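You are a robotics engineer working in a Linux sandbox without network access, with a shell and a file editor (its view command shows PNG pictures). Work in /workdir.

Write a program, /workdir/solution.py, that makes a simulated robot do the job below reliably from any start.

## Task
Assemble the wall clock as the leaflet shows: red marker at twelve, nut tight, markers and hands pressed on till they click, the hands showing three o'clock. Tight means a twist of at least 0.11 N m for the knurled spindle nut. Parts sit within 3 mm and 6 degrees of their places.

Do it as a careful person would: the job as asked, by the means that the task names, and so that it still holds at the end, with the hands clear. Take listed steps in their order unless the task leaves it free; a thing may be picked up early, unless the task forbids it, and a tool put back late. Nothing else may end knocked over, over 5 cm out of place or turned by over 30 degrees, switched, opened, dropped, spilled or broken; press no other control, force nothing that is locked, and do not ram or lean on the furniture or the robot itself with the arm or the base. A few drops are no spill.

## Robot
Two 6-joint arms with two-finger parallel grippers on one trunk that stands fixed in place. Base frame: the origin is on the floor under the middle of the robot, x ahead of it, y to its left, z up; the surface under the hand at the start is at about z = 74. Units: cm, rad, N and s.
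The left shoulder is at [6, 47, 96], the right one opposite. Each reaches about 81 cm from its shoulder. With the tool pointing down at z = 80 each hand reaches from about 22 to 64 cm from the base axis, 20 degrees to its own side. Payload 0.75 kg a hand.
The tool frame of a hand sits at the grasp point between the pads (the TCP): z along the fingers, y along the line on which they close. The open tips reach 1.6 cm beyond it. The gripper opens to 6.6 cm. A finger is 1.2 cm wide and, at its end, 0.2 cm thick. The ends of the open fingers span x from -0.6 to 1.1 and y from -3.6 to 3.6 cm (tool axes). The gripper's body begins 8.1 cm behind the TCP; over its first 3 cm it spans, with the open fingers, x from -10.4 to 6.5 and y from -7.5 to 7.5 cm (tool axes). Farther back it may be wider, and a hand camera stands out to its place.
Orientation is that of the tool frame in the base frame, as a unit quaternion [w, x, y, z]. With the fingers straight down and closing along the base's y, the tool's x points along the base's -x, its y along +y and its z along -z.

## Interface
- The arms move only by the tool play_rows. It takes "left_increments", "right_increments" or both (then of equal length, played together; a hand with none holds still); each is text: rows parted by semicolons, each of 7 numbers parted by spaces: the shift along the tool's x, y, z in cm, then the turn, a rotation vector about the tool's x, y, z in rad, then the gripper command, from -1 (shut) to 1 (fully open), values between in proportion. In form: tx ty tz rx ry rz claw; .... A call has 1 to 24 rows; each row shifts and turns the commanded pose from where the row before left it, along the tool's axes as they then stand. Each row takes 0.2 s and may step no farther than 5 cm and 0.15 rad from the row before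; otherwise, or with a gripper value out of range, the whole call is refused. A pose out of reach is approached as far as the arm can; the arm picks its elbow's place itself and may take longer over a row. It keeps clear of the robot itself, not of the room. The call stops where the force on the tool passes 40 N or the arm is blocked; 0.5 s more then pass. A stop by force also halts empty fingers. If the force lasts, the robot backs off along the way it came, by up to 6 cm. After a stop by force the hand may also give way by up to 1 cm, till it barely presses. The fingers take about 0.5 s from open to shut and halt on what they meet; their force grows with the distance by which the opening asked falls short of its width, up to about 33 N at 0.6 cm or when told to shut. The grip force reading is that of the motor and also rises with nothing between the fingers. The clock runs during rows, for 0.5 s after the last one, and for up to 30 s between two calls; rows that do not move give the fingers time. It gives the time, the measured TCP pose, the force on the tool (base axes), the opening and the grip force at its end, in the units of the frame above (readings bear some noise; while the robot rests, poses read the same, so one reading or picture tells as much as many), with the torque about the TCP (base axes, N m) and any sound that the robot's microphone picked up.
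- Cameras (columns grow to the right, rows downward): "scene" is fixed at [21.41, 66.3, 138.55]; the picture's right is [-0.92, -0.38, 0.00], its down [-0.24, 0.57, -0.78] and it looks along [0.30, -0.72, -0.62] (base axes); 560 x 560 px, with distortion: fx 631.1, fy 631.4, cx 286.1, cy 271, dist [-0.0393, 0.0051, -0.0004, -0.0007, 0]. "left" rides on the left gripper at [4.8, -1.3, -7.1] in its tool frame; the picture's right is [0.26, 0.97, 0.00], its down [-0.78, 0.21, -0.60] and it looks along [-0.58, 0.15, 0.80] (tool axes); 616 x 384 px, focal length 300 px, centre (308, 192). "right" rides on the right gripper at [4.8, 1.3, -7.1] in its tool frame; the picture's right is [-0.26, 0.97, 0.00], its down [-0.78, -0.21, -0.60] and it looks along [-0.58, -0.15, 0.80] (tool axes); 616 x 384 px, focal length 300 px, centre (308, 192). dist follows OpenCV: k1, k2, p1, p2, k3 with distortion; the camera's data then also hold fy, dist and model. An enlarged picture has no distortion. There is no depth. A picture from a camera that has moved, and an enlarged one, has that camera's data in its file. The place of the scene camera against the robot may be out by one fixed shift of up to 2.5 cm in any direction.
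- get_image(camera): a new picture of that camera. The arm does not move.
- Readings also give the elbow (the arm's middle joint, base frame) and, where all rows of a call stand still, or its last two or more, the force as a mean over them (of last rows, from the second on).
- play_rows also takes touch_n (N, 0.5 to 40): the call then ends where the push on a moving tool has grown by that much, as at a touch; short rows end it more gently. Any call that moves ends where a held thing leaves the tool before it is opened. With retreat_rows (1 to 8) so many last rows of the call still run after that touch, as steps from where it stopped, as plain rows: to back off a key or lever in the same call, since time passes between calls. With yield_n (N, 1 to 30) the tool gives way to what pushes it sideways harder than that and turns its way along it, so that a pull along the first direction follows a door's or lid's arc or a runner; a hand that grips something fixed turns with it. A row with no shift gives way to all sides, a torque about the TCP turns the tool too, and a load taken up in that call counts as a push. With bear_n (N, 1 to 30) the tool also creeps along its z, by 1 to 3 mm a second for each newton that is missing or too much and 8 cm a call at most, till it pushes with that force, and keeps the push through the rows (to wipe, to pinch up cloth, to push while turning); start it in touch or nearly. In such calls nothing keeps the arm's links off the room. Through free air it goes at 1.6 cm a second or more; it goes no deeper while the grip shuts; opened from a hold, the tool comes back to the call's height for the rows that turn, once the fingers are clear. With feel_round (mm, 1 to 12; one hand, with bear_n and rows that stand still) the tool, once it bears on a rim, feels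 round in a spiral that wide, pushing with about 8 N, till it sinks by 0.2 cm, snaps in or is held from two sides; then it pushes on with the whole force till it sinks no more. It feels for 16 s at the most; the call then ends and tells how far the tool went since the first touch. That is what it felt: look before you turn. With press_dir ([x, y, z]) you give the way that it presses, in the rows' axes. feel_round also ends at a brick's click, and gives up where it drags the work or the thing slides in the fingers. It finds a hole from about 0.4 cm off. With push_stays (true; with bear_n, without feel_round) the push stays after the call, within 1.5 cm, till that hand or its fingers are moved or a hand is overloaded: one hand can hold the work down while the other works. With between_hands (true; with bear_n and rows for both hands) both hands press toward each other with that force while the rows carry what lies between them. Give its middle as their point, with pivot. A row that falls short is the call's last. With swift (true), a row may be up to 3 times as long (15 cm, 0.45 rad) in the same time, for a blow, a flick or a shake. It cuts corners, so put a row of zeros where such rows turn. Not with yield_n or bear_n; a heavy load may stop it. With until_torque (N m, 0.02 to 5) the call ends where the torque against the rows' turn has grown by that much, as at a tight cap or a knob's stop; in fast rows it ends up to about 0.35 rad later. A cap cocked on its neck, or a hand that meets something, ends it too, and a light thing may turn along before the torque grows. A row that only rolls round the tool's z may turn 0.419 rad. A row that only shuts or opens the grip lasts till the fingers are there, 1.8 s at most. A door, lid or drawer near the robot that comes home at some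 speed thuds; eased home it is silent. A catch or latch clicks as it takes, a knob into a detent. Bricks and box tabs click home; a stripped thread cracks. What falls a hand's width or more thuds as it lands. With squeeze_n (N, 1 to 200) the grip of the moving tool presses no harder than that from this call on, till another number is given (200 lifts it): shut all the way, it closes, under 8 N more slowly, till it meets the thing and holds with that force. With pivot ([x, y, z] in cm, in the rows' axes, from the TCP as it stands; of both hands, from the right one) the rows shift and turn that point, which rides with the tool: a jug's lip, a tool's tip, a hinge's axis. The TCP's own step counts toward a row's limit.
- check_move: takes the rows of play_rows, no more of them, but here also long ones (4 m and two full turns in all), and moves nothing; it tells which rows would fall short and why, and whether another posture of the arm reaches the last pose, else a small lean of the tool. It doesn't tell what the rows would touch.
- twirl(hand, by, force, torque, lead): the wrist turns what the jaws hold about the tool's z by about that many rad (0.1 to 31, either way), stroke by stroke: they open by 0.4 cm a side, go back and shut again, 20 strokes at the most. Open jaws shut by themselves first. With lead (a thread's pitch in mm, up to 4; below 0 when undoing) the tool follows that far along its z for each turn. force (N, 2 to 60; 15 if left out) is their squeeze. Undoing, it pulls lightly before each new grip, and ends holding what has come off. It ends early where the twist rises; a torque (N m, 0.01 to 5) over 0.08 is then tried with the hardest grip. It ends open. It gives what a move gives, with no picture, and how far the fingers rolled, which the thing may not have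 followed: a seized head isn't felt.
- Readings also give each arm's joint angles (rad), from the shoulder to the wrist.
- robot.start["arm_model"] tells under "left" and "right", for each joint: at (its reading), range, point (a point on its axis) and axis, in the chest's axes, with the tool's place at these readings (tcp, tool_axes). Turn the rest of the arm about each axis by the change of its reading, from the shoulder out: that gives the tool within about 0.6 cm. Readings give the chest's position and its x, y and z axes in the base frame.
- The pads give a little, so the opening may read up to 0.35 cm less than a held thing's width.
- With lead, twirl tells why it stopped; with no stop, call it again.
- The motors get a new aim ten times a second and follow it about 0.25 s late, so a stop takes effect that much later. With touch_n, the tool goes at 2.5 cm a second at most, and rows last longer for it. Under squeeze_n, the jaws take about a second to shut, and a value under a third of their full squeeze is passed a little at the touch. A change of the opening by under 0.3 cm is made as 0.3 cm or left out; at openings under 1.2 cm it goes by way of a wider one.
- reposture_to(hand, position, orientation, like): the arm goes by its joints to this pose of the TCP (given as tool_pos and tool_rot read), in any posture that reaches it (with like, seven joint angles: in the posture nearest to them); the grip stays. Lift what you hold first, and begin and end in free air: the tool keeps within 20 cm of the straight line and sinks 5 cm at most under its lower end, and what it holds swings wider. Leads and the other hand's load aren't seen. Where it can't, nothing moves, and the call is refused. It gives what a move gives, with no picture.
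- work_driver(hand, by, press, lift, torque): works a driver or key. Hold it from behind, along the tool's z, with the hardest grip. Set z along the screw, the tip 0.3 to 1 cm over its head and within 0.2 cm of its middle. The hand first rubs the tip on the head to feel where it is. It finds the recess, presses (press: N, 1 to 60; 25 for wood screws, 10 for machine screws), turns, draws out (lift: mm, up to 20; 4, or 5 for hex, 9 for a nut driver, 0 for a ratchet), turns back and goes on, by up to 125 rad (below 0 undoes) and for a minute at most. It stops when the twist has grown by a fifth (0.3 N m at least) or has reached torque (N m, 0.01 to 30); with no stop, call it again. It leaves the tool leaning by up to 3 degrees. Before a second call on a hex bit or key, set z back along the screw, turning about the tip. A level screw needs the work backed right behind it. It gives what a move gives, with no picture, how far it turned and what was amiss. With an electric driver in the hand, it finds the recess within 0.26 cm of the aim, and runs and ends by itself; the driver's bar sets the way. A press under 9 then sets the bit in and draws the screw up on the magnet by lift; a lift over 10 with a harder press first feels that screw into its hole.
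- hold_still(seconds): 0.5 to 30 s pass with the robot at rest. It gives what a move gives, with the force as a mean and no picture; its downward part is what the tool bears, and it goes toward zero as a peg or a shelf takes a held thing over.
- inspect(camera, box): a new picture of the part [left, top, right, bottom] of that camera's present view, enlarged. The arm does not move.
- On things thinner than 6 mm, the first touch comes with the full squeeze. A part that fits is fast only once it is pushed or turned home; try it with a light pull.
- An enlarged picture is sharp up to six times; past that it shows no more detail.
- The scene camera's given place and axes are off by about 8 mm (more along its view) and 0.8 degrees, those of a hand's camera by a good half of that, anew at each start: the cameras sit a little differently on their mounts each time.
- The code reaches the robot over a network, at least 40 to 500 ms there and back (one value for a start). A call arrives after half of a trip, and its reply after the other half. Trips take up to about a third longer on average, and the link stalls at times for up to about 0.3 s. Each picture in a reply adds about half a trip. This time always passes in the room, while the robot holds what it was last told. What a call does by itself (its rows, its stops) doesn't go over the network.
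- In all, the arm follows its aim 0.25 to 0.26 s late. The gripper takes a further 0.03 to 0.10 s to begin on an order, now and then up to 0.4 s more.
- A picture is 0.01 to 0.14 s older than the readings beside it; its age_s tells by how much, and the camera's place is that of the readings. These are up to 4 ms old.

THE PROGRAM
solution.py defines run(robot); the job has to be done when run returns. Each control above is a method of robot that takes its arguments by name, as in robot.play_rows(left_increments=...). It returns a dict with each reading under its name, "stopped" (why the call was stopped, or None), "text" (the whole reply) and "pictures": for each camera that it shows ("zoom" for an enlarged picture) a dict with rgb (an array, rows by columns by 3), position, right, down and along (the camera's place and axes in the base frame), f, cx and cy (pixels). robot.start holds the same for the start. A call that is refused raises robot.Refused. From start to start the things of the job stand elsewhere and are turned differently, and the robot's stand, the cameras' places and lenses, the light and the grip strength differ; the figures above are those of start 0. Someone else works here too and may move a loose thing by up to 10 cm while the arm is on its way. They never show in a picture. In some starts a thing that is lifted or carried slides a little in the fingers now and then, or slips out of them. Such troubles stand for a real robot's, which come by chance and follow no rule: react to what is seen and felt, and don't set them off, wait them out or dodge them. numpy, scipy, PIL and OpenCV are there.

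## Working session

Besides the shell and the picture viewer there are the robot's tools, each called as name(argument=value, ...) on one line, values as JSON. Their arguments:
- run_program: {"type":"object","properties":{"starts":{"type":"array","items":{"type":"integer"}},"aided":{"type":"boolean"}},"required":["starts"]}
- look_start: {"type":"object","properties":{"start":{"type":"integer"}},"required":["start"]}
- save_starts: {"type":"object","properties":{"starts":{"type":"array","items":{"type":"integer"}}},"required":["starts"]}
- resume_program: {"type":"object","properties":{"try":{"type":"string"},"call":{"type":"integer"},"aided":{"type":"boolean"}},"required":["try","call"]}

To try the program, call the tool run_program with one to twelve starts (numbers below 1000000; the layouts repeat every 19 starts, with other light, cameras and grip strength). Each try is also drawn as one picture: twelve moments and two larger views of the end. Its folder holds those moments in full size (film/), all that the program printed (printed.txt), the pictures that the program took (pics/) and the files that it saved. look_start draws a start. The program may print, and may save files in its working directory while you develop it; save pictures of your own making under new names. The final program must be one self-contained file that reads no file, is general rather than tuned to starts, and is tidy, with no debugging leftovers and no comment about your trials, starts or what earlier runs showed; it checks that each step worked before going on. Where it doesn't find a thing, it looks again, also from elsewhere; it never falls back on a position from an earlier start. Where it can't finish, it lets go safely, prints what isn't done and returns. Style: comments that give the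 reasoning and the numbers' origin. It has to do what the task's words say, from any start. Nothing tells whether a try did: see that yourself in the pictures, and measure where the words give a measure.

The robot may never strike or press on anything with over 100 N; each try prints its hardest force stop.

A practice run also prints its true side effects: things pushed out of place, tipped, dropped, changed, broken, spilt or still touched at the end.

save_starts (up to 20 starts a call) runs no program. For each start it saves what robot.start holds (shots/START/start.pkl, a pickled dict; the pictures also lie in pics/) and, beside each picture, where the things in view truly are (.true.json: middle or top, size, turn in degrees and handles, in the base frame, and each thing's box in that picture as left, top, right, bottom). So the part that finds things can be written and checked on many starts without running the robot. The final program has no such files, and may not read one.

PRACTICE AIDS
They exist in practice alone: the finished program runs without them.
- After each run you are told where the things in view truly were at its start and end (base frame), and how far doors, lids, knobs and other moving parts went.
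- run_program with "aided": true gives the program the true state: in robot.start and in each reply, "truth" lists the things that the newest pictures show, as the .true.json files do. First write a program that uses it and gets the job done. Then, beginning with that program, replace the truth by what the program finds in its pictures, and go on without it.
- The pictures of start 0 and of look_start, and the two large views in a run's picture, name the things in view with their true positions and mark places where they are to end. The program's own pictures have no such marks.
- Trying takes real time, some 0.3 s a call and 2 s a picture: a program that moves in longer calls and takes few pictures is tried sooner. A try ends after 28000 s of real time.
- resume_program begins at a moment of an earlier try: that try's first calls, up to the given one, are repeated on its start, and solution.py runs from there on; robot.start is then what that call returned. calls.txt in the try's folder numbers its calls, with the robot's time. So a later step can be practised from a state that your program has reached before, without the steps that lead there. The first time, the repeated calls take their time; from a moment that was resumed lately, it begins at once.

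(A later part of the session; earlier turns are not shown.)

```bash
cd /workdir; cat dev/src/65_survey* dev/src/70_plan*
```

```text
# --------------------------------------------------------------------------
# Finding the board and the parts
# --------------------------------------------------------------------------

class Survey:
    """One search for the parts whose place is not known; each round looks from new places."""

    # All of the table between the robot's platform and the leaflet.
    WHOLE = box(np.arange(24, 71, 3), np.arange(-54, 52, 3), [TABLE + BOARD])

    def __init__(self, cell):
        self.cell, self.eyes = cell, []

    def missing(self):
        return [part for part in self.cell.parts if part.pose is None]

    def search(self, near=None):
        """Look round the point `near`, if given, and then everywhere; True once all are found."""
        areas = [self.WHOLE] * 3
        if near is not None:
            # A thing may have been moved by 10 cm.
            areas = [self.WHOLE[norm((self.WHOLE - near)[:, :2], axis=1) < 13]] * 2 + areas[:2]
        for area in areas:
            views, close_ups = self.photograph(area)
            if self.find_board(views):
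                self.name(close_ups)
            if not self.missing():
                return True
        return False

    def tour(self, area):
        """Arms and poses that between them show all of the area from above."""
        options = []
        for arm in self.cell.arms:
            frame = View(self.cell.robot.start["pictures"][arm.side], arm.eye)
            frame.hidden = frame.cover(fingers(0, 6.7), np.eye(4), 25)
            frame.hidden[:15], frame.hidden[-15:], frame.hidden[:, :15], frame.hidden[:, -15:] = 1, 1, 1, 1
            for aim in box([30, 44, 58], arm.sign * np.arange(-3, 46, 12), [self.cell.level]):
                for grip in self.cell.viewpoints(arm, aim, [32], [-28], 14):
                    eye = (grip @ arm.eye)[:3, 3]
                    if all(norm(eye - other) > 7 for other in self.eyes):
                        # Seen more aslant than 37 degrees, a marker may hide behind a rack.
                        steep = norm((area - eye)[:, :2], axis=1) < 0.75 * (eye[2] - self.cell.level)
                        options.append((arm, grip, steep & frame.shows(frame.project(apply(inv(grip), area)))))
        unseen, tour = np.ones(len(area), bool), []
        while options:
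            arm, grip, shown = max(options, key=lambda option: (option[2] & unseen).sum())
            if (shown & unseen).sum() < 0.012 * len(area):
                break
            unseen &= ~shown
            tour.append((arm, grip))
            self.eyes.append((grip @ arm.eye)[:3, 3])
        return sorted(tour, key=lambda stop: (stop[0].sign, stop[0].joints(stop[1])[5]))

    def photograph(self, area):
        """Views of the area, and close-ups of all in it that may be a missing part."""
        cell, views, close_ups = self.cell, [], []
        first_time = cell.board is None
        for arm, grip in self.tour(area):
            arm.open_to(0)
            cell.travel(arm, grip)
            view = arm.look()
            views.append(view)
            cell.follow_dial(view)
            # Known things and the dial's empty sockets need no second look.
            known = np.array([apply(cell.dial.pose, socket(hour)[:3, 3]) for hour in range(12)]
                             + [part.middle() for part in cell.parts if part.pose is not None])
            known = view.on_plane(view.project(known), pose(UP * (cell.level + 1.2)))[:, :2]
            taken = []
            for colour, width in {part.colour: part.width for part in self.missing()[::-1]}.items():
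                for point in spots(view, colour, width, cell.level + 1.2):
                    on_dial = norm(view.on_plane(view.project(point), cell.dial.pose)) < DIAL_RADIUS
                    seen = sum(c == colour and norm(p - point) < 1.2 for _, c, p in close_ups)
                    if (norm((area - point)[:, :2], axis=1).min() > 3 or seen > 1 or on_dial and first_time
                            or norm(known - point[:2], axis=1).min() < 0.9):
                        continue
                    if not any(norm(p - point) < 1.2 for _, p in taken):
                        taken.append((arm.look(point + drum((3.4, 0))), point))
                    close_ups.append((min(taken, key=lambda t: norm(t[1] - point))[0], colour, point))
        return views, close_ups

    def find_board(self, views):
        """Place the board by its two wooden racks; if it has moved, so has all on it."""
        cell = self.cell
        racks = [box([-RACK_HALF[0], RACK_HALF[0]], [-RACK_HALF[1], RACK_HALF[1]], [0, RACK]) + [*place, 0]
                 for place in RACK_PLACES]
        sights, slack = [(view, racks) for view in views], [2, 2, 0.02, 0.01, 0.01, 5]
        guesses = [] if cell.board is None else [cell.board]
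        plane = pose([45, 0, cell.level + RACK])
        like, valid = np.array([view.flat(plane, 50, 4, view.likeness("wood").clip(0, 1)) for view in views]).swapaxes(0, 1)
        wood = cv2.blur((like * valid).sum(0) / np.maximum(valid.sum(0), 1), (50, 50))
        wood[:, :100] = wood[:, 300:] = 0
        middles = []
        for _ in racks:
            v, u = np.unravel_index(wood.argmax(), wood.shape)
            middles.append(apply(plane, [u / 4 - 50, 50 - v / 4, -RACK]))
            cv2.circle(wood, (int(u), int(v)), 80, 0, -1)
        right, left = sorted(middles, key=lambda middle: middle[1])
        guesses.append(pose(left) @ turn(2, heading(left - right) - 90) @ pose([*-np.array(RACK_PLACES[0]), 0]))
        for guess in guesses:
            T = fit_outline(sights, "wood", guess, slack, (20, 10, 6, 3, 2))
            if outline_score(sights, "wood", T) > 0.75:
                if cell.board is None or norm(apply(T, racks) - apply(cell.board, racks), axis=2).max() > 0.7:
                    cell.move_board(T)
                break
        return cell.board is not None

    def name(self, close_ups):
        """Give each missing part the best-fitting sighting that no other part has."""
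        cell, fits = self.cell, []
        supports = {"slabs": cell.supports(), "post": cell.level + POST, "rack": cell.level + RACK}
        supports["levels"] = [cell.level - BOARD, cell.level, supports["post"], supports["rack"], cell.dial.pose[2, 3]]
        for view, colour, point in close_ups:
            view.screens = supports["slabs"][2:]
            for part in {part.kind: part for part in self.missing() if part.colour == colour}.values():
                fits.append((*part.recognise(view, view.project(point), supports), part.name, view))
        self.debug = fits
        for score, T, name, view in sorted(fits, key=lambda fit: -fit[0]):
            if score < SURE:
                break
            free = [part for part in self.missing() if part.name == name]
            middle = next(part for part in cell.parts if part.name == name).middle(T)
            there = [part for part in cell.parts if part.pose is not None and norm(part.middle() - middle) < 1.3]
            if free and not there:
                free[0].pose, free[0].views = T, [view]
# --------------------------------------------------------------------------
# Choosing arm, hold and way
# --------------------------------------------------------------------------

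HOVER = 4.0                   # the hand comes in from this high above its work
LENIENT = -0.25
GAP = 0.42                    # between each open finger and the part


class Planner:
    """Weighs the ways to move one part. A cost of 1 is about as bad as one more regrasp."""

    def __init__(self, cell, part, least=0.08):
        """`least` is the room that the hand must have. A plan under way is not
        given up for the millimetre or two by which a grasp comes out differently."""
        self.cell, self.part, self.least = cell, part, least
        self.slabs = np.array(cell.obstacles(without=part))

    def crowding(self, grip, width):
        """The cost of how close the hand comes to things at this pose."""
        distance = gaps(grip[:3, 3], self.slabs)[0][:, 0]
        beside, over = gaps(apply(grip, finger_skin(width)), self.slabs[distance < 10])
        # The tips are meant to come close to what lies under them.
        room = signed_distance(beside, over + 0.4 * (over.min(1, keepdims=True) > 0.03)).min()
        if room > self.least:
            room = min(room, clearance(apply(grip, BODY), self.slabs[distance < 22]) - 0.3)
        return 3 * max(0.5 - room, 0) if room > self.least else np.inf

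    def best(self, arm, hold, poses, limit=np.inf):
        """Of these poses of the part and their like, the cheapest to hold it at, if under `limit`."""
        poses = (np.array(poses)[:, None] @ self.part.spins()).reshape(-1, 4, 4)
        grips = poses @ hold
        # The fingers point down to within 60 degrees and close nearly level.
        upright = (grips[:, 2, 2] < -0.5) & (np.abs(grips[:, 2, 1]) < 0.24)
        poses, grips, found = poses[upright], grips[upright], (np.inf, None)
        if len(poses):
            costs = arm.strain(grips, HOVER) + 2 * np.abs(grips[:, 2, 1])
            for k in np.argsort(costs):
                if costs[k] >= limit:
                    break
                cost = costs[k] + self.crowding(grips[k], self.part.grip_width(hold) + 2 * GAP)
                if cost < limit:
                    limit, found = cost, (cost, poses[k])
        return found

    def ways(self, poses, holds):
        """(cost, arm, hold) for each way to have it in hand at one of these poses."""
        ways = [(self.best(arm, hold, poses)[0] + extra, arm, hold)
                for arm in self.cell.arms for hold, extra in holds]
        return sorted((way for way in ways if way[0] < np.inf), key=lambda way: way[0])

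    def cheapest(self, ways, poses, limit=np.inf):
        """Of `ways`, the one that also serves best at one of these poses."""
        found = (np.inf, None, None)
        for cost, arm, hold in ways:
            if cost < limit:
                cost += self.best(arm, hold, poses, limit - cost)[0]
                if cost < limit:
                    limit, found = cost, (cost, arm, hold)
        return found

    def free_places(self):
        """Poses, at random, in which the part would rest on one level and well clear of all else."""
        part, supports, random = self.part, self.cell.supports(), self.cell.random
        for x, y, yaw in random.uniform([23, -36, 0], [62, 36, 360], (2500, 3)):
            floor = np.array([x, y, 0])
            floor[2] = ground(floor, supports[:2])
            T = part.lying(floor, yaw)
            beside, over = gaps(part.points(T)[::3], self.slabs)
            inside, outside = beside.max(1) < -1, beside.min(1) > 1
            if (inside & (over.min(1) > -0.01) | outside & (beside.min(1) > 2 * (over.min(1) < 0))).all():
                yield T, 0.0
                if part.kind in MARKERS:
                    yield part.standing(floor, yaw), 0.4

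    def stopover(self, picks, puts, limit=np.inf):
        """The best place to set it down on its way: cost, arm, hold and that place."""
        found = (np.inf, None, None, None)
        for count, (T, extra) in enumerate(self.free_places()):
            if count > 400 and limit < np.inf:
                break
            extra += 0.005 * norm((T - self.part.pose)[:3, 3])
            cost, arm, hold = self.cheapest(picks, [T], limit - extra - puts[0][0])
            cost += extra
            if cost < limit:
                cost += self.cheapest(puts, [T], limit - cost)[0]
            if cost < limit:
                limit, found = cost, (cost, arm, hold, T)
        return found

    def picks(self):
        """The ways to take it from where it is."""
        ways = self.ways([self.part.pose], self.part.holds())
        if self.part.kind in MARKERS and (not ways or ways[0][0] > 1):
            ways += self.ways([self.part.pose], self.part.holds(cramped=True))
        return sorted(ways, key=lambda way: way[0])[:12]

    def aside(self, picks):
        """A move to any place where it is easy to get at."""
        easy = [(0, arm, hold) for arm in self.cell.arms for hold, _ in self.part.holds()
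                if 40 < angle_between(hold[:3, 2], -UP) < 60 and hold[0, 2] > 0]
        return self.stopover(picks, easy) if picks else (np.inf, None, None, None)

    def plan(self, goals):
        """Cost, arm, hold, and a place to stop over at (None if it can go straight to a goal)."""
        # The camera must see under a marker that is to be fitted.
        holds = [(hold, extra) for hold, extra in self.part.holds() if self.part.kind not in MARKERS or hold[0, 2] > 0]
        picks, puts = self.picks(), self.ways(goals, holds)
        if not picks or not puts:
            return np.inf, None, None, None
        direct = self.cheapest(puts, [self.part.pose])
        if direct[0] > 1 + picks[0][0] + puts[0][0]:
            cost, *move = self.stopover(picks, puts, direct[0] - 1)
            if cost < np.inf:
                return cost + 1, *move
        if direct[0] == np.inf:
            cost, *move = self.aside(picks)
            return cost + 2, *move
        return *direct, None
```

```bash
cd /workdir; cat dev/src/80_carry* dev/src/85_job* dev/probe.py solution.py dev/show.py
```

```text
# --------------------------------------------------------------------------
# Taking a part, carrying it and setting it down
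# --------------------------------------------------------------------------

class Load:
    """A part and the arm that handles it. `hold` is the grip's pose in the part's frame."""

    def __init__(self, cell, arm, part, hold):
        self.cell, self.arm, self.part, self.hold = cell, arm, part, hold
        self.width = part.grip_width(hold)
        self.held = False

    def in_grip(self, point):
        """A point of the part, in the grip frame."""
        return apply(inv(self.hold), point)

    def pose(self):
        return self.arm.grip() @ inv(self.hold)

    def nearest_like(self, T, other):
        """Of the poses that look the same as T, the one turned least from `other`."""
        return max(T @ self.part.spins(), key=lambda S: np.trace(S.T[:3, :3] @ other[:3, :3]))

    def take(self):
        cell, arm, part = self.cell, self.arm, self.part
        planned = Planner(cell, part).best(arm, self.hold, [part.pose])[1]
        arm.open_to(self.width + 2 * GAP)
        cell.travel(arm, raised(planned @ self.hold, HOVER))
        view = arm.look(part.middle() + drum((max(3.0, part.width), 0)))
        view.screens = cell.supports()[2:]
        if not part.see(view):
            raise Lost("it is no longer where it was")
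        T = self.nearest_like(part.pose, planned)
        grip, spot = T @ self.hold, self.in_grip(part.middle(np.eye(4)))
        if not arm.reaches(grip) or Planner(cell, part, 0).crowding(grip, self.width + 2 * GAP) == np.inf:
            raise Trouble("seen from close by, it can't be taken this way")
        arm.slide(raised(grip, 2.6))
        LOG('hover', arm, grip, spot)
        reached = arm.lower(grip, spot)
        LOG('down', arm, grip, spot)
        if not reached:
            raise Lost("the fingers met something on their way down")
        arm.open_to(0)
        self.held = True
        # The pads give by up to 0.35 cm.
        if not -0.4 < arm.width - self.width < 0.15:
            raise Lost(f"the fingers shut to {arm.width} cm")
        # It now sits where it lay, but midway between the fingers.
        self.hold = inv(T) @ arm.grip()
        across = self.in_grip(np.vstack(part.pieces if part.kind in MARKERS else part.pieces[:1]))[:, 1]
        self.hold = self.hold @ pose([0, (across.min() + across.max()) / 2, 0])
        if part.kind not in MARKERS and abs(T[2, 3] - cell.level - POST) < 0.4:
            cell.posts += [apply(inv(cell.board) @ T, piece) * [1, 1, 0] + UP * (POST + 0.5) for piece in part.pieces]
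        arm.lift(3)
        LOG('lifted', arm, grip, spot)
        part.pose, part.views = None, []
        self.check()

    def check(self):
        if self.arm.width < self.width - 0.5:
            raise Lost("it slipped out of the fingers")

    def carry(self, T, height):
        """Bring it to `height` over the pose T."""
        self.cell.travel(self.arm, raised(T @ self.hold, height), self.in_grip(np.vstack(self.part.pieces)))
        self.check()

    def measure(self):
        """See how it sits: it turns about the closing line and slides under quite small loads."""
        arm, part = self.arm, self.part
        view = arm.look(apply(arm.grip(), self.in_grip(part.middle(np.eye(4)))
                              + box(*[np.array([-1, 1]) * max(1.4, 0.6 * part.width)] * 3)))
        view.camera = arm.eye
        view.hidden = view.cover(fingers(arm.width), np.eye(4), 3)
        if part.colour != "black":
            # Faces seen at a glancing angle are paler, but belong to the part all the same.
            view.maps[part.colour] = np.minimum(view.likeness(part.colour), 0.4)
        # Work in a frame on the gripped spot with z along the line of sight:
        # that way one picture tells little, and the grasp itself tells more.
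        spot = np.array([0, 0, -0.3])
        frame = pose(spot) @ turn(1, heading((spot - arm.eye[:3, 3])[[2, 0]]))
        view.camera, inside = inv(frame) @ arm.eye, inv(self.hold @ frame)
        sights = [(view, [apply(inside, piece) for piece in part.pieces])]
        yaw = 5 if part.kind in HANDS else 1
        for pivots, depth, spin in (([0], 0.02, 2), ([-20, 0, 20], 0.1, 10), ([-80, -60, -40, 40, 60, 80], 0.1, 10)):
            fits = [fit_outline(sights, part.colour, turn(1, pivot), [0.2, 0.05, depth, yaw, spin, yaw],
                                (30, 20, 10, 6, 4, 3, 2)) for pivot in pivots]
            score, T = max(((outline_score(sights, part.colour, T), T) for T in fits), key=lambda fit: fit[0])
            if score > 0.8:
                break
        LOGHAND(view, part, inside, T @ inside, score, T)
        if score > LIKELY:
            self.hold = inv(frame @ T @ inside)
        return score > LIKELY

    def release(self):
        self.arm.open_to(self.width + 2 * GAP)
        self.held = False
        self.arm.lift(HOVER - 1)

    def set_down(self, T):
        """Lay it at the pose T, or one that looks the same."""
        arm, part = self.arm, self.part
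        T = Planner(self.cell, part, LENIENT).best(arm, self.hold, [T])[1]
        if T is None:
            raise Trouble("it can't be set down there as it is held")
        self.carry(T, HOVER)
        self.measure()
        arm.slide(raised(T @ self.hold, 2))
        arm.lower(T @ self.hold, self.in_grip(part.middle(np.eye(4))), 0.03, 0.3)
        LOG('laid', arm, T @ self.hold, self.in_grip(part.middle(np.eye(4))))
        part.pose = raised(T, 0)
        part.pose[:2, 3] += (part.middle(self.pose()) - part.middle(T))[:2]
        self.release()

    def press(self, forces=(14, 18, 22, 25, 28, 31, 33, 33)):
        """Push it home with a rising force; True once it is heard to click."""
        arm = self.arm
        relaxed, arm.sounds = arm.aim, []
        for force in forces:
            went_on = arm.push(force)
            LOG(f'push {force}', arm, arm.grip(), None)
            if arm.sounds or not went_on:
                break
        if arm.anchored:
            arm.play([relaxed])
        return bool(arm.sounds)
# --------------------------------------------------------------------------
# The job
# --------------------------------------------------------------------------

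class Job:
    def __init__(self, cell):
        self.cell = cell

    def places(self, part):
        """Where the part may go, in the dial's frame."""
        if part.kind == "square":
            return [socket(SQUARE_HOURS[part.colour])]
        if part.kind == "round":
            taken = [apply(inv(self.cell.dial.pose), other.pose[:3, 3]) for other in self.cell.parts if other.fitted]
            return [socket(hour) for hour in range(12)
                    if hour % 3 and all(norm(socket(hour)[:3, 3] - p) > 2 for p in taken)]
        return [SEATS[part.kind]]

    def fetch(self, part):
        """Get the part in hand so that it can be fitted, setting it down on the way if need be."""
        cell = self.cell
        for _ in range(4):
            cost, arm, hold, stopover = Planner(cell, part).plan(cell.dial.pose @ self.places(part))
            if arm is None:
                raise Trouble("there is no room to take it")
            print(part.name, arm.side, round(cost, 1), round(angle_between(hold[:3, 2], -UP)), stopover is not None and stopover[:3, 3])
            self.load = Load(cell, arm, part, hold)
            self.load.take()
            if stopover is None:
                return self.load
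            self.load.set_down(stopover)
        raise Trouble("it could not be brought within reach")

    def hover(self, load, height):
        """Hold the part over its place; that place, in the dial's frame."""
        cell, arm, part = self.cell, load.arm, load.part
        for _ in range(3):
            T = Planner(cell, part, LENIENT).best(arm, load.hold, cell.dial.pose @ self.places(part))[1]
            if T is None:
                raise Trouble("it can't be fitted as it is held")
            place, grip = inv(cell.dial.pose) @ T, T @ load.hold
            load.carry(T, height)
            before = cell.dial.pose
            seen = cell.follow_dial(arm.look())
            print('  dial', seen, (cell.dial.pose - before)[:3, 3] * 10, deg(untwist(cell.dial.pose @ inv(before))[3:]), cell.dial.debug[0])
            if not load.measure():
                raise Trouble("it is not seen in the fingers")
            change = untwist(inv(grip) @ cell.dial.pose @ place @ load.hold)
            if norm(change[:3]) < 0.7 and norm(change[3:]) < rad(5):
                return place
        raise Trouble("it keeps shifting")

    def fit_marker(self, part):
        load = self.fetch(part)
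        arm, place = load.arm, self.hover(load, 5)
        T, tip = self.cell.dial.pose @ place, -UP
        arm.slide(raised(T @ load.hold, 2.5))
        arm.lower(T @ load.hold, load.in_grip(tip), 1.6, 0.3)
        load.measure()
        grip, tip = T @ load.hold, load.in_grip(tip)
        # The peg is 1 cm long, and the socket's chamfer takes it from 0.2 cm off.
        arm.lower(grip, tip, 1.2, 0.06)
        LOG('over', arm, grip, tip)
        for height in (0.95, 0.75, 0.55):
            arm.steer(grip, tip, height)
            LOG('in', arm, grip, tip)
            if arm.force[2] > TOUCH and arm.height_over(grip, tip) > 0.7:
                arm.lift(2)
                raise Trouble("its peg missed the socket")
        clicked = load.press()
        LOG('eased', arm, grip, tip)
        load.release()
        part.pose, part.fitted = T, clicked
import sys,pickle,time; sys.path.insert(0,'/workdir/dev')
import clock
from clock import *
np.set_printoptions(precision=2,suppress=True,linewidth=200)
def truth(reply,name): return [t for t in reply.get('truth',[]) if name in t['name']]
def dump(o,name): pickle.dump(o,open(name,'wb'))
def state(c):
    return dict(chest=c.robot.start['chest position'],dial=c.dial,level=c.level,arms=[{k:v for k,v in a.__dict__.items() if k in('white','errors','mount','eye','aim','claw')} for a in c.arms])
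def restore(robot,path):
    st=pickle.load(open('/workdir/shots/0/start.pkl','rb')); now=robot.start
    robot.start={**st,**now,'pictures':st['pictures'],'chest position':pickle.load(open(path,'rb')).get('chest',st['chest position'])}
    c=Cell(robot); s=pickle.load(open(path,'rb')); c.dial=s['dial']; c.level=s['level']
    for a,d in zip(c.arms,s['arms']): a.__dict__.update(d)
    return c
def world_of(c,start):
    "truth -> my frame shift, via the dial"
    T=pickle.load(open(f'/workdir/dev/truth{start}.pkl','rb')) if False else None
def simple_room(c,things):
    P=[prism(np.eye(4),200,200,c.level),prism(c.dial.pose,0,0,c.level+2.5,11),prism(c.dial.pose,0,0,c.level+6.3,0.8)]
    P+=[prism(pose(p),0,0,c.level+3,1.5) for p in things]
    c.obstacles=lambda:P
PICS=[]
def say(a,tag,G=None):
    r=a.reply; g=a.grip(); ex=[l for l in r['text'].split('\n') if not l.startswith(('left','right','time','chest')) and l.strip()]
    e='' if G is None else 'err %s %s'%(((g-G)[:3,3]*10).round(1),deg(norm(untwist(g@inv(G))[3:])).round(1))
    rec(a,tag); k=REC[-1]
    print(tag,e,'lag',((k['qc']-k['q'])*1e3).round().astype(int),'tau',k['tau'].round(1),'F',a.force.round(),'w',a.width,r[a.side+'_grip_force'],r['stopped'] or '',ex or '')
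def best(c,a,pairs,width=3.0):
    "pairs: lists of poses that all must be ok"
    hull=np.vstack([BODY,finger_skin(width)]); P=c.obstacles(); out=[]
    for Gs in pairs:
        if all(a.reaches(g) and a.reaches(raised(g,3)) for g in Gs):
            q=np.array([a.joints(g) for g in Gs]); cl=min(clearance(apply(g,hull),P) for g in Gs)
            if cl>0.05: out.append((min(q[:,2].min(),0.9)+min(q[:,4].min(),0.8)-0.05*np.abs(q[:,5]).max(),Gs,cl))
    o=max(out,key=lambda o:o[0]); print('plan',len(out),[a.joints(g) for g in o[1]],'cl %.2f'%o[2]); return o[1]
def locate(c,a,kind,col,T,tilt=-22):
    p=T[:3,3]; c.travel(a,c.nearest(a,c.viewpoints(a,p,[15,18],[tilt,0,15],15)))
    v=a.look(apply(T,np.vstack(SHAPES[kind])*1.5)); F=fit_outline([(v,SHAPES[kind])],col,T,[.5,.5,.08,1,1,10],(30,20,10,6,4,3,2))
    print('located',(F-T)[:3,3],'%.2f'%outline_score([(v,SHAPES[kind])],col,F)); return F
def descend(a,G,hs,tag='',pt=np.zeros(3),tol=None,quiet=False,**k):
    for h in hs:
        a.steer(G,pt,h,**k)
        if not quiet: sayp(a,f'{tag} h{h}',G,pt)
    for i in range(5 if tol else 0):
        if a.off_line(G,pt)<tol: break
        a.steer(G,pt,h,**k)
    if tol or quiet: sayp(a,f'{tag} fin{i if tol else ""}',G,pt)
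def sayp(a,tag,G,pt=np.zeros(3)):
    r=a.reply; ex=[l for l in r['text'].split('\n') if not l.startswith(('left','right','time','chest')) and l.strip()]
    print(tag,((apply(a.grip(),pt)-apply(G,pt))*10).round(1),'F',a.force.round(),'w',a.width,ex or '')
def held(T,G,pt):
    H=inv(T)@G; return H@pose([0,apply(inv(H),pt)[1],0])
def tr(robot,a,name,near):
    t=min(truth(robot.get_image(camera=a.side),name),key=lambda t:norm(t['centre']-np.array(near)),default=None); print('TRUTH',t and (t['centre'],t['yaw'],t['tilt'],t['foot_top_z']))
def inhand(a,kind,col,H):
    T=a.grip()@inv(H); v=a.look(apply(T,np.vstack(SHAPES[kind])*1.5)); v.camera=a.eye
    v.hidden=v.cover(fingers(a.width,3),np.eye(4),3)
    s=[(v,SHAPES[kind])]; F=fit_outline(s,col,inv(H),[.3,.03,.3,1,10,1],(20,10,6,4,3,2)); PICS.append((v,kind,inv(H),F))
    print('inhand',(F-inv(H))[:3,3],deg(untwist(F@H)[3:]),'%.2f'%outline_score(s,col,F)); return inv(F)
def look_dial(c,a):
    v=a.look(); T=c.dial.locate(v)
    if T is None: print('dial lost')
    else: print('dial',(T-c.dial.pose)[:3,3],deg(untwist(T@inv(c.dial.pose))[3:]),c.dial.debug); c.dial.pose=T
def start0(robot):
    import json
    c=restore(robot,'/workdir/runs/009_start0/state.pkl'); c.level=c.dial.pose[2,3]-2.6
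    P=[prism(np.eye(4),200,200,c.level),prism(c.dial.pose,0,0,c.level+2.6,11),prism(c.dial.pose,0,0,c.level+6.3,0.5)]
    P+=[prism(pose([48.9,23,0]),4.7,7.2,c.level+1.5),prism(pose([48.5,-29.6,0]),4.7,7.2,c.level+1.5),prism(pose([51.7,23.1,0]),.9,.9,c.level+2.9)]
    c.obstacles=lambda:P
    return c
def jac(a,q):
    T=forward(a.shoulder,q); J=np.zeros((6,6))
    for j in range(6):
        d=np.zeros(6); d[j]=1e-5; T2=forward(a.shoulder,q+d); J[:3,j]=(T2-T)[:3,3]/1e-5/100; J[3:,j]=untwist(T2@inv(T))[3:]/1e-5
    return J
REC=[]
def rec(a,tag=''):
    q=a.posture(); r=a.reply; F=r.get(a.side+'_mean force',r[a.side+'_force'])
    REC.append(dict(tag=tag,t=r['time'],qc=inverse(a.shoulder,a.aim),q=q,qr=np.delete(r[a.side+'_joint angles'],2),tau=jac(a,q).T@np.r_[r[a.side+'_force'],r[a.side+'_wrist_torque']],p=a.tool[:3,3],aim=a.aim[:3,3],F=a.force))

def save(c,name='cell.pkl'):
    r=c.robot; c.robot=None
    for a in c.arms: a.robot=None
    for p in c.parts:
        for v in p.views: v.maps={}
    dump(c,name); c.robot=r
    for a in c.arms: a.robot=r
def load(robot,path):
    st=pickle.load(open('/workdir/shots/0/start.pkl','rb')); now=robot.start
    robot.start={**st,**now,'pictures':st['pictures']}
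    c=pickle.load(open(path,'rb')); c.robot=robot
    for a in c.arms: a.robot=robot; a.take(robot.start)
    return c
def true_things(s):
    import json,glob
    T={}
    for f in glob.glob(f'/workdir/shots/{s%19}/pics/*.true.json'):
        for t in json.load(open(f))['things']: T[(t['name'],tuple(t['centre']))]=t
    return list(T.values())
def compare(c,things):
    for p in c.parts:
        if p.pose is None: print(p.name,'MISSING'); continue
        P=np.vstack(p.pieces); m=apply(p.pose,(P.min(0)+P.max(0))/2); t=min(things,key=lambda t:norm(t['centre']-m))
        print('%-21s'%p.name,m.round(1),((m-t['centre'])*10).round(),'tilt %.0f/%d'%(angle_between(p.pose[:3,2],UP),t['tilt']),'%.2f'%outline_score([(v,p.pieces) for v in p.views],p.colour,p.pose))

QUIET=['hover','lifted','in','push']
def _log(tag,a,G,pt):
    if tag.split()[0] in QUIET and not a.reply['stopped']: return
    r=a.reply; e=(a.grip()[2,3]*10).round(1) if pt is None else ((apply(a.grip(),pt)-apply(G,pt))*10).round(1)
    print('  ',tag,e,'F',a.force.round().astype(int),'w',a.width,*re.findall('heard: (.*)',r['text']),(r['stopped'] or '')[:70])
def _hand(v,part,T0,T,score,D):
    v.maps={}; PICS.append((v,part.kind,T0,T)); print('   inhand',(D[:3,3]*10).round(1),deg(untwist(D)[3:]).round(1),'%.2f'%score)
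clock.LOG=_log; clock.LOGHAND=_hand
def startup(robot):
    c=Cell(robot)
    for a in c.arms: c.park(a)
    for a in c.arms:
        c.travel(a,a.facing([28,a.sign*38,74],24,0,-20,0)); a.find_fingers(); del a.debug
    c.find_dial(); c.calibrate(); return c

def mark(c):
    t=max(a.reply['time'] for a in c.arms); save(c,'cell_%.1f.pkl'%t)
def loose(c):
    for a in c.arms: a.aim,a.anchored=a.tool,False
def txt(r): return [l for l in r['text'].split('\n') if not l.startswith(('left','right','time','chest')) and l.strip()]
TRACE=[False]
_play=Arm.play
def _traced(self,aims,**k):
    q0=inverse(self.shoulder,self.aim); p0=self.tool[:3,3].copy(); a0=self.aim[:3,3].copy(); m0=self.posture()
    r=_play(self,aims,**k)
    if TRACE[0]:
        qc=inverse(self.shoulder,self.aim); f=lambda v:' '.join('%4d'%x for x in np.round(v))
        print('%-6s'%sys._getframe(1).f_code.co_name[:6],'cmd',f((self.aim[:3,3]-a0)*10),'| mv',f((self.tool[:3,3]-p0)*10),'| dqc',f((qc-q0)[:5]*1e3),'| lag',f((qc-self.posture())[:5]*1e3),'| F',f(self.force),'q2 %.2f'%qc[2])
    return r
Arm.play=_traced
import sys,os; sys.path.insert(0,'/workdir/dev')
from probe import *
def hand_on(J,part,heights):
    c=J.cell; load=J.fetch(part); arm=load.arm; print(untwist(load.hold))
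    seat=J.places(part)[0][2,3]
    TRACE[0]=True
    place=J.hover(load,SPINDLE+3-seat); T=c.dial.pose@place@pose(-UP*seat)
    arm.slide(raised(T@load.hold,SPINDLE+1.7)); arm.lower(T@load.hold,load.in_grip(0*UP),SPINDLE+.5,.1)
    load.measure(); grip,pt=T@load.hold,load.in_grip(0*UP)
    arm.lower(grip,pt,SPINDLE+.4,.05); clock.LOG('over',arm,grip,pt)
    v=arm.look(apply(T,box([-1,1],[-1,1],[1.5,5.5]))); PICS.append((v,part.kind,load.pose(),T@pose(UP*seat)))
    for h in heights:
        arm.steer(grip,pt,h); clock.LOG(f'h{h}',arm,grip,pt)
        if arm.force[2]>TOUCH: break
    arm.look(apply(T,box([-1,1],[-1,1],[1.5,5.5]))); arm.sounds=[]
    for f in (9,9,11,13,16,19,22,25):
        arm.push(f); 
        if arm.sounds: break
    arm.look(apply(T,box([-1,1],[-1,1],[1.5,5.5])))
    TRACE[0]=False; load.release(); arm.look(apply(T,box([-4,4],[-4,4],[0,4])))
    part.pose,part.fitted=c.dial.pose@place,True
    tr(c.robot,arm,part.kind,T[:3,3]); mark(c)
def run(robot):
    c=load(robot,'/workdir/runs/031_start0/cell.pkl'); J=Job(c); loose(c); c.arms[1].lift(4)
    c.parts[13].pose=c.dial.pose@pose(UP*.8)
    try:
        hand_on(J,c.parts[14],[3.6,3.2,2.8,2.5,2.2])
    except Trouble as e: print('TROUBLE',e)
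    for p in PICS: p[0].maps={}
    dump(PICS,'pics.pkl'); save(c)
import sys,pickle; sys.path.insert(0,'/workdir/dev')
from probe import *
def sheet(ims,cols,out='/workdir/pics/m.png',scale=1,labels=None,gamma=0.8):
    ims=[cv2.resize((255*(np.asarray(i)[...,::-1]/255)**gamma).astype('u1'),None,fx=scale,fy=scale,interpolation=cv2.INTER_AREA) for i in ims]
    h=max(i.shape[0] for i in ims); w=max(i.shape[1] for i in ims)
    S=np.zeros((h*((len(ims)+cols-1)//cols),w*cols,3),'u1')
    for k,i in enumerate(ims):
        y,x=k//cols*h,k%cols*w; S[y:y+i.shape[0],x:x+i.shape[1]]=i
        cv2.putText(S,str(labels[k] if labels else k),(x+3,y+14),0,0.5,(0,0,255),1)
    cv2.imwrite(out,S)
def draw(v,pieces,T,col=(255,0,0),im=None,step=5):
    im=v.rgb.copy() if im is None else im
    for u in outline(v,pieces,T,step)[1]: cv2.circle(im,tuple(np.round(u).astype(int)),1,col,-1)
    return im
def grid(v,plane,half,px=480):
    sc=px/2/half; im,_=v.flat(plane,half,sc); im=im.copy(); ov=im.copy()
    for k in np.arange(-np.floor(half*2)/2,half,0.5):
        p=int(round((k+half)*sc)); col=(255,0,0) if abs(k-round(k))<.01 else (0,255,255)
        cv2.line(ov,(p,0),(p,px),col,1); cv2.line(ov,(0,p),(px,p),col,1)
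    return cv2.addWeighted(im,0.7,ov,0.3,0)
def facing_plane(v,p):
    d=v.camera[:3,3]-p; d[2]=0; d/=norm(d); return pose(p,np.c_[np.cross(UP,d),UP,d])
def plot(series,w=620,h=300,title=''):
    im=np.full((h,w,3),255,'u1'); X=np.concatenate([s[0] for s in series]); Y=np.concatenate([s[1] for s in series])
    x0,x1,y0,y1=X.min(),X.max()+1e-9,Y.min(),Y.max()+1e-9
    f=lambda x,y:np.c_[40+(w-50)*(np.array(x)-x0)/(x1-x0),h-20-(h-40)*(np.array(y)-y0)/(y1-y0)].round().astype('i4')
    if y0<0<y1: cv2.polylines(im,[f([x0,x1],[0,0])],False,(200,200,200))
    for s,col in zip(series,[(0,0,255),(255,0,0),(0,150,0),(0,0,0),(200,0,200),(0,200,200)]*9):
        P=f(*s); cv2.polylines(im,[P],False,col,1,cv2.LINE_AA)
        for p in P: cv2.circle(im,tuple(p),2,col,-1)
    for t,p in (('%.3g'%y1,(0,28)),('%.3g'%y0,(0,h-20)),('%.3g'%x0,(40,h-4)),('%.3g'%x1,(w-45,h-4)),(title,(100,12))): cv2.putText(im,t,p,0,0.42,(0,0,0),1,cv2.LINE_AA)
    return im
def saved_view(c,f,side):
    import json; from PIL import Image
    pic=json.load(open(f[:-3]+'json')); pic['rgb']=np.array(Image.open(f).convert('RGB')); a=c.arms[side=='right']
    q=inverse(a.shoulder,Arm.camera_of(pic)@inv(a.mount)); v=View(pic,a.camera(q),a.white)
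    v.hidden=v.cover(fingers(2.4,6.7),a.grip(q),v.f/150); return v
```

```bash
cd /workdir; ls runs | tail -30; ls runs/031_start0 runs/033_start0; for r in 029 031 032 033; do echo "=== $r"; cat runs/${r}_start0/solution.py 2>/dev/null; done; tail -5 runs/027_start0/calls.txt
```

```text
011_start0
012_start0
013_start0
014_start0
015_start0
016_start0
017_start0
018_start0
019_start0
019_start1
019_start4
019_start5
020_start1
021_start1
022_start0
023_start0
023_start1
023_start2
023_start3
024_start0
025_start0
026_start0
027_start0
028_start0
029_start0
030_start0
031_start0
032_start0
033_start0
034_start0
runs/031_start0:
calls.txt
cell.pkl
film
film.png
pics
printed.txt
solution.py

runs/033_start0:
calls.txt
cell.pkl
cell_1309.2.pkl
cell_1353.8.pkl
film
film.png
pics
pics.pkl
printed.txt
solution.py
=== 029
import sys,os; sys.path.insert(0,'/workdir/dev')
from probe import *
def thread_on(J,part,heights,force=9):
    c=J.cell; load=J.fetch(part); arm=load.arm
    seat=J.places(part)[0][2,3]
    place=J.hover(load,SPINDLE+3-seat); T=c.dial.pose@place@pose(-UP*seat)
    arm.slide(raised(T@load.hold,SPINDLE+1.5)); arm.lower(T@load.hold,load.in_grip(0*UP),SPINDLE+.5,.1)
    load.measure(); arm.look(apply(T,box([-1,1],[-1,1],[0,5.5])))
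    grip,pt=T@load.hold,load.in_grip(0*UP)
    for h in heights:
        arm.steer(grip,pt,h); clock.LOG(f'h{h}',arm,grip,pt)
        if arm.force[2]>TOUCH: break
    for k in range(4):
        if arm.height_over(grip,pt)<heights[-1]+.1: break
        arm.push(force); clock.LOG('guide',arm,grip,pt)
    arm.look(apply(T,box([-2,2],[-2,2],[0,4])))
    load.release(); arm.look(apply(T,box([-2,2],[-2,2],[0,4])))
    part.pose,part.fitted=c.dial.pose@place,True
    tr(c.robot,arm,part.kind,T[:3,3]); mark(c)
def run(robot):
    c=load(robot,'/workdir/runs/027_start0/cell.pkl'); J=Job(c)
    try:
        thread_on(J,c.parts[12],[3.8,3.4,2.9,2.4,1.9,1.5,1.1,.7,.3,.05])
        thread_on(J,c.parts[13],[3.8,3.4,2.9,2.4,2.0,1.7,1.4,1.2,1.0])
    except Trouble as e: print('TROUBLE',e)
    dump(PICS,'pics.pkl'); save(c)
=== 031
import sys,os; sys.path.insert(0,'/workdir/dev')
from probe import *
def run(robot):
    c=load(robot,'/workdir/runs/029_start0/cell.pkl'); a=c.arms[1]
    out=heading(c.dial.pose[:3,3]-a.shoulder); axis=a.roll_axis(); A=1.2
    def G(z): return pose(apply(c.dial.pose,UP*(z+.3)))@pointing(out,8)@turn(2,-deg(A))@pose(-axis)
    a.open_to(3.3); c.travel(a,raised(G(1.6),4)); c.follow_dial(a.look())
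    a.slide(raised(G(1.6),2.6)); a.lower(G(1.6),axis); clock.LOG('down',a,G(1.6),axis); print(a.posture())
    def tq(): return round(np.array(a.reply['right_wrist_torque'])@a.tool[:3,2],3)
    turned=0
    for k in range(22):
        r0=a.posture()[5]; a.set_claw(0); ok=a.roll(2*A,.4,until_torque=0.07,squeeze_n=8); turned+=a.posture()[5]-r0
        s='%d %.2f tq %s F %s w %s %s %s'%(k,turned,tq(),a.force.round(),a.width,((apply(a.grip(),axis)-apply(G(0),axis))*10).round(1),txt(a.reply))
        if not ok:
            r0=a.posture()[5]; a.roll(max(A-r0,.3),.06,until_torque=0.16,squeeze_n=25); print('  tight',round(a.posture()[5]-r0,2),tq(),txt(a.reply)); done=bool(a.reply['stopped'])
        a.set_claw(3.3); a.roll(-A-inverse(a.shoulder,a.aim)[5],.4,squeeze_n=200)
        z=max(1.15,1.65-turned/2/np.pi*.125)
        a.lower(G(z),axis)
        t=truth(robot.get_image(camera='right'),'nut')[0] if k%4==0 or not ok else None
        print(s,t and (t['yaw'],t['foot_top_z']))
        if not ok and done: break
    save(c)
=== 032
import sys,os; sys.path.insert(0,'/workdir/dev')
from probe import *
def run(robot):
    c=load(robot,'/workdir/runs/031_start0/cell.pkl'); a=c.arms[1]
    def tq(): return round(np.array(a.reply['right_wrist_torque'])@a.tool[:3,2],3)
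    o=[]
    for d in [.3,.3,.05,.05,-.05,-.05,-.05,.2,.05,.05,.05]:
        a.roll(d,.1); o.append(tq())
    print('free',o)
    a.open_to(0); r0=a.posture()[5]
    for k in range(24):
        a.roll(.03 if k<14 else .08,.1); t=truth(robot.get_image(camera='right'),'nut')[0] if k%3==0 else None
        print(k,'%.3f lag %.3f'%(a.posture()[5]-r0,inverse(a.shoulder,a.aim)[5]-a.posture()[5]),tq(),a.force.round(),txt(a.reply),t and t['yaw'])
        if a.sounds and 'crack' in a.sounds[-1]: break
=== 033
import sys,os; sys.path.insert(0,'/workdir/dev')
from probe import *
def hand_on(J,part,heights):
    c=J.cell; load=J.fetch(part); arm=load.arm; print(untwist(load.hold))
    seat=J.places(part)[0][2,3]
    place=J.hover(load,SPINDLE+3-seat); T=c.dial.pose@place@pose(-UP*seat)
    arm.slide(raised(T@load.hold,SPINDLE+1.7)); arm.lower(T@load.hold,load.in_grip(0*UP),SPINDLE+.5,.1)
    load.measure(); grip,pt=T@load.hold,load.in_grip(0*UP)
    arm.lower(grip,pt,SPINDLE+.4,.05); clock.LOG('over',arm,grip,pt)
    v=arm.look(apply(T,box([-1,1],[-1,1],[1.5,5.5]))); PICS.append((v,part.kind,load.pose(),T@pose(UP*seat)))
    for h in heights:
        arm.steer(grip,pt,h); clock.LOG(f'h{h}',arm,grip,pt)
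        if arm.force[2]>TOUCH: break
    arm.look(apply(T,box([-1,1],[-1,1],[1.5,5.5]))); arm.sounds=[]
    for f in (9,9,11,13,16,19,22,25):
        arm.push(f); clock.LOG(f'guide{f}',arm,grip,pt)
        if arm.sounds: break
    arm.look(apply(T,box([-1,1],[-1,1],[1.5,5.5])))
    load.release(); arm.look(apply(T,box([-4,4],[-4,4],[0,4])))
    part.pose,part.fitted=c.dial.pose@place,True
    tr(c.robot,arm,part.kind,T[:3,3]); mark(c)
def run(robot):
    c=load(robot,'/workdir/runs/031_start0/cell.pkl'); J=Job(c); loose(c); c.arms[1].lift(4)
    c.parts[13].pose=c.dial.pose@pose(UP*.8)
    try:
        hand_on(J,c.parts[14],[3.6,3.2,2.8,2.5,2.2])
        hand_on(J,c.parts[15],[3.6,3.3,3.1])
    except Trouble as e: print('TROUBLE',e)
    for p in PICS: p[0].maps={}
    dump(PICS,'pics.pkl'); save(c)
746 1006.5 s play_rows
747 1007.6 s play_rows
748 1008.6 s play_rows
749 1010.1 s play_rows
750 1012.1 s play_rows
```

```bash
cd /workdir; cat runs/029_start0/printed.txt | cut -c1-200 | head -60; echo; cat runs/033_start0/printed.txt | cut -c1-170 | head -80
```

```text
orange rosette left 0.6 46 False
   down [ 0.  -0.2 -1.6] F [-8  8  3] w 5.24 
  dial True [-0.65  0.02 -0.23] [0.07 0.01 0.13] 149
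   inhand [-0.7 -0.   0. ] [ 0.2 -0.8 -0.6] 0.91
   inhand [0.  0.3 0. ] [ 0.1 -0.1 -0.3] 0.97
   h3.8 [ 0.3  0.5 40.3] F [ 1 -1  2] w 4.28 
   h3.4 [-0.4  0.2 35.1] F [-2  1  3] w 4.28 
   h2.9 [-0.4  0.2 29.8] F [0 1 2] w 4.28 
   h2.4 [ 0.1  0.3 23.7] F [-2  0  2] w 4.28 
   h1.9 [ 0.1  0.6 19.4] F [-2  0  2] w 4.28 
   h1.5 [ 0.5 -0.7 15.3] F [-1  2  2] w 4.28 
   h1.1 [0.3 0.3 8.7] F [-6 10  3] w 4.28 
   h0.7 [ 0.3 -0.   8.2] F [-2  1  3] w 4.28 
   h0.3 [0.4 0.4 3.1] F [-2  3  4] w 4.28 
   h0.05 [0.3 0.5 1.2] F [-7 11  4] w 4.28 
TRUTH ([49.2, -5.8, 77.9], -105.0, 0, [77.5, 78.3])
brass nut left 0.5 38 False
   down [ 0.5 -0.5 -3. ] F [-13   4   2] w 3.17 
  dial True [ 0.05  0.42 -0.03] [-0.01  0.05 -0.02] 182
   inhand [-1.2  0.3  0. ] [ 0.1  2.6 -0.1] 0.92
   inhand [0. 0. 0.] [ 0.   0.2 -0.1] 0.86
   h3.8 [-0.7  0.5 36.9] F [-1  0 -3] w 2.23 
   h3.4 [ 2.  -1.8 39.4] F [ 6 -7 -2] w 2.23 
   h2.9 [ 1.  -0.6 37.3] F [ 3 -4  1] w 2.23 
   h2.4 [ 1.2 -1.7 35.6] F [0 0 4] w 2.23 
   h2.0 [-0.4  0.6 18.2] F [-2  4  6] w 2.23 
   h1.7 [-0.4  0.5 18.1] F [-4  5  7] w 2.23 
   h1.4 [-0.1 -0.5 16.8] F [-8  9 12] w 2.23 
   guide [-0.  -0.7 16.8] F [-3  4 13] w 2.23 
   guide [-0.  -0.6 16.8] F [-5  5 10] w 2.23 
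   guide [-0.  -0.7 16.8] F [ 1  1 12] w 2.23 
   guide [-0.1 -0.5 16.9] F [-6  6  7] w 2.23 
TRUTH ([49.2, -5.9, 79.5], -74.0, 0, [79.0, 80.0])

black hour hand right 0.3 20 False
   down [-0.1  0.7  1.4] F [-7 -3  4] w 2.25 
[ 0.    0.2   0.76 -2.03  2.03  0.38]
  dial True [-0.13  0.17 -0.3 ] [ 0.02  0.1  -0.01] 231
   inhand [-1.6 -0.   0. ] [ 3.1  2.8 -1.7] 0.93
   inhand [-0.1  0.1  0. ] [1.2 0.9 0.3] 0.96
   over [ 0.2  0.  37.4] F [ 7  5 -2] w 1.29 
   h3.6 [-0.3  0.3 37.6] F [-1 -1 -2] w 1.29 
   h3.2 [ 0.3  1.2 38.2] F [2 3 0] w 1.29 
   h2.8 [ 2.6  2.2 37. ] F [4 2 2] w 1.29 
   h2.5 [ 2.1  1.9 36.1] F [ 1  2 13] w 1.29 
   guide9 [ 2.2  1.9 36. ] F [ 1  2 11] w 1.29 
   guide9 [ 2.2  1.9 36. ] F [-4 -5  8] w 1.29 
   guide11 [ 2.2  1.9 36.1] F [-5 -4 12] w 1.29 
   guide13 [ 0.   0.  28.8] F [2 2 5] w 1.29 
   guide16 [ 0.  -0.1 23.8] F [6 4 7] w 1.29 
   guide19 [ 0.2  0.  19.6] F [ 8  8 16] w 1.29 
   guide22 [ 0.2  0.1 19.5] F [-2 -4 18] w 1.29 
   guide25 [ 0.5  0.2 18.8] F [ 5  4 25] w 1.29 snap 
TRUTH ([49.2, -7.4, 79.9], -92.0, 0, [79.4, 80.3])
teal minute hand right 0.1 20 False
   down [ 0.1 -0.7 -4.7] F [-5 -2  2] w 2.3 
[ 0.17  0.04 -0.14 -0.37  2.79  0.06]
  dial True [ 0.06 -0.1   0.22] [-0.05  0.02 -0.02] 195
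   inhand [-0.5  0.1  0. ] [-0.6  1.3  0.9] 0.87
   inhand [0.1 0.  0. ] [-0.1 -0.1  0.2] 0.87
   over [-0.3  0.1 38.3] F [-7 -8  1] w 1.29 
   h3.6 [-0.5  0.  37. ] F [-7 -7  2] w 1.29 
   h3.3 [-0.4  0.7 34.5] F [ 0 -2  6] w 1.29 
   h3.1 [-0.3  0.2 31.9] F [-8 -7  4] w 1.29 
   guide9 [-0.1  0.4 31.4] F [-5 -5 10] w 1.29 
   guide9 [-0.4  0.3 31.3] F [-1  2 12] w 1.29 
   guide11 [-0.4  0.4 31.3] F [-5 -6 12] w 1.29 
   guide13 [-0.6  0.4 31.1] F [ 2  3 13] w 1.29 
   guide16 [-0.6  0.5 31. ] F [ 5  5 17] w 1.29 
   guide19 [-0.6  0.5 31. ] F [-6 -5 14] w 1.29 
   guide22 [-0.5  0.5 30.2] F [ 4  5 22] w 1.31 snap 
TRUTH ([52.1, -5.9, 81.0], -91.0, 0, [80.4, 81.7])
```

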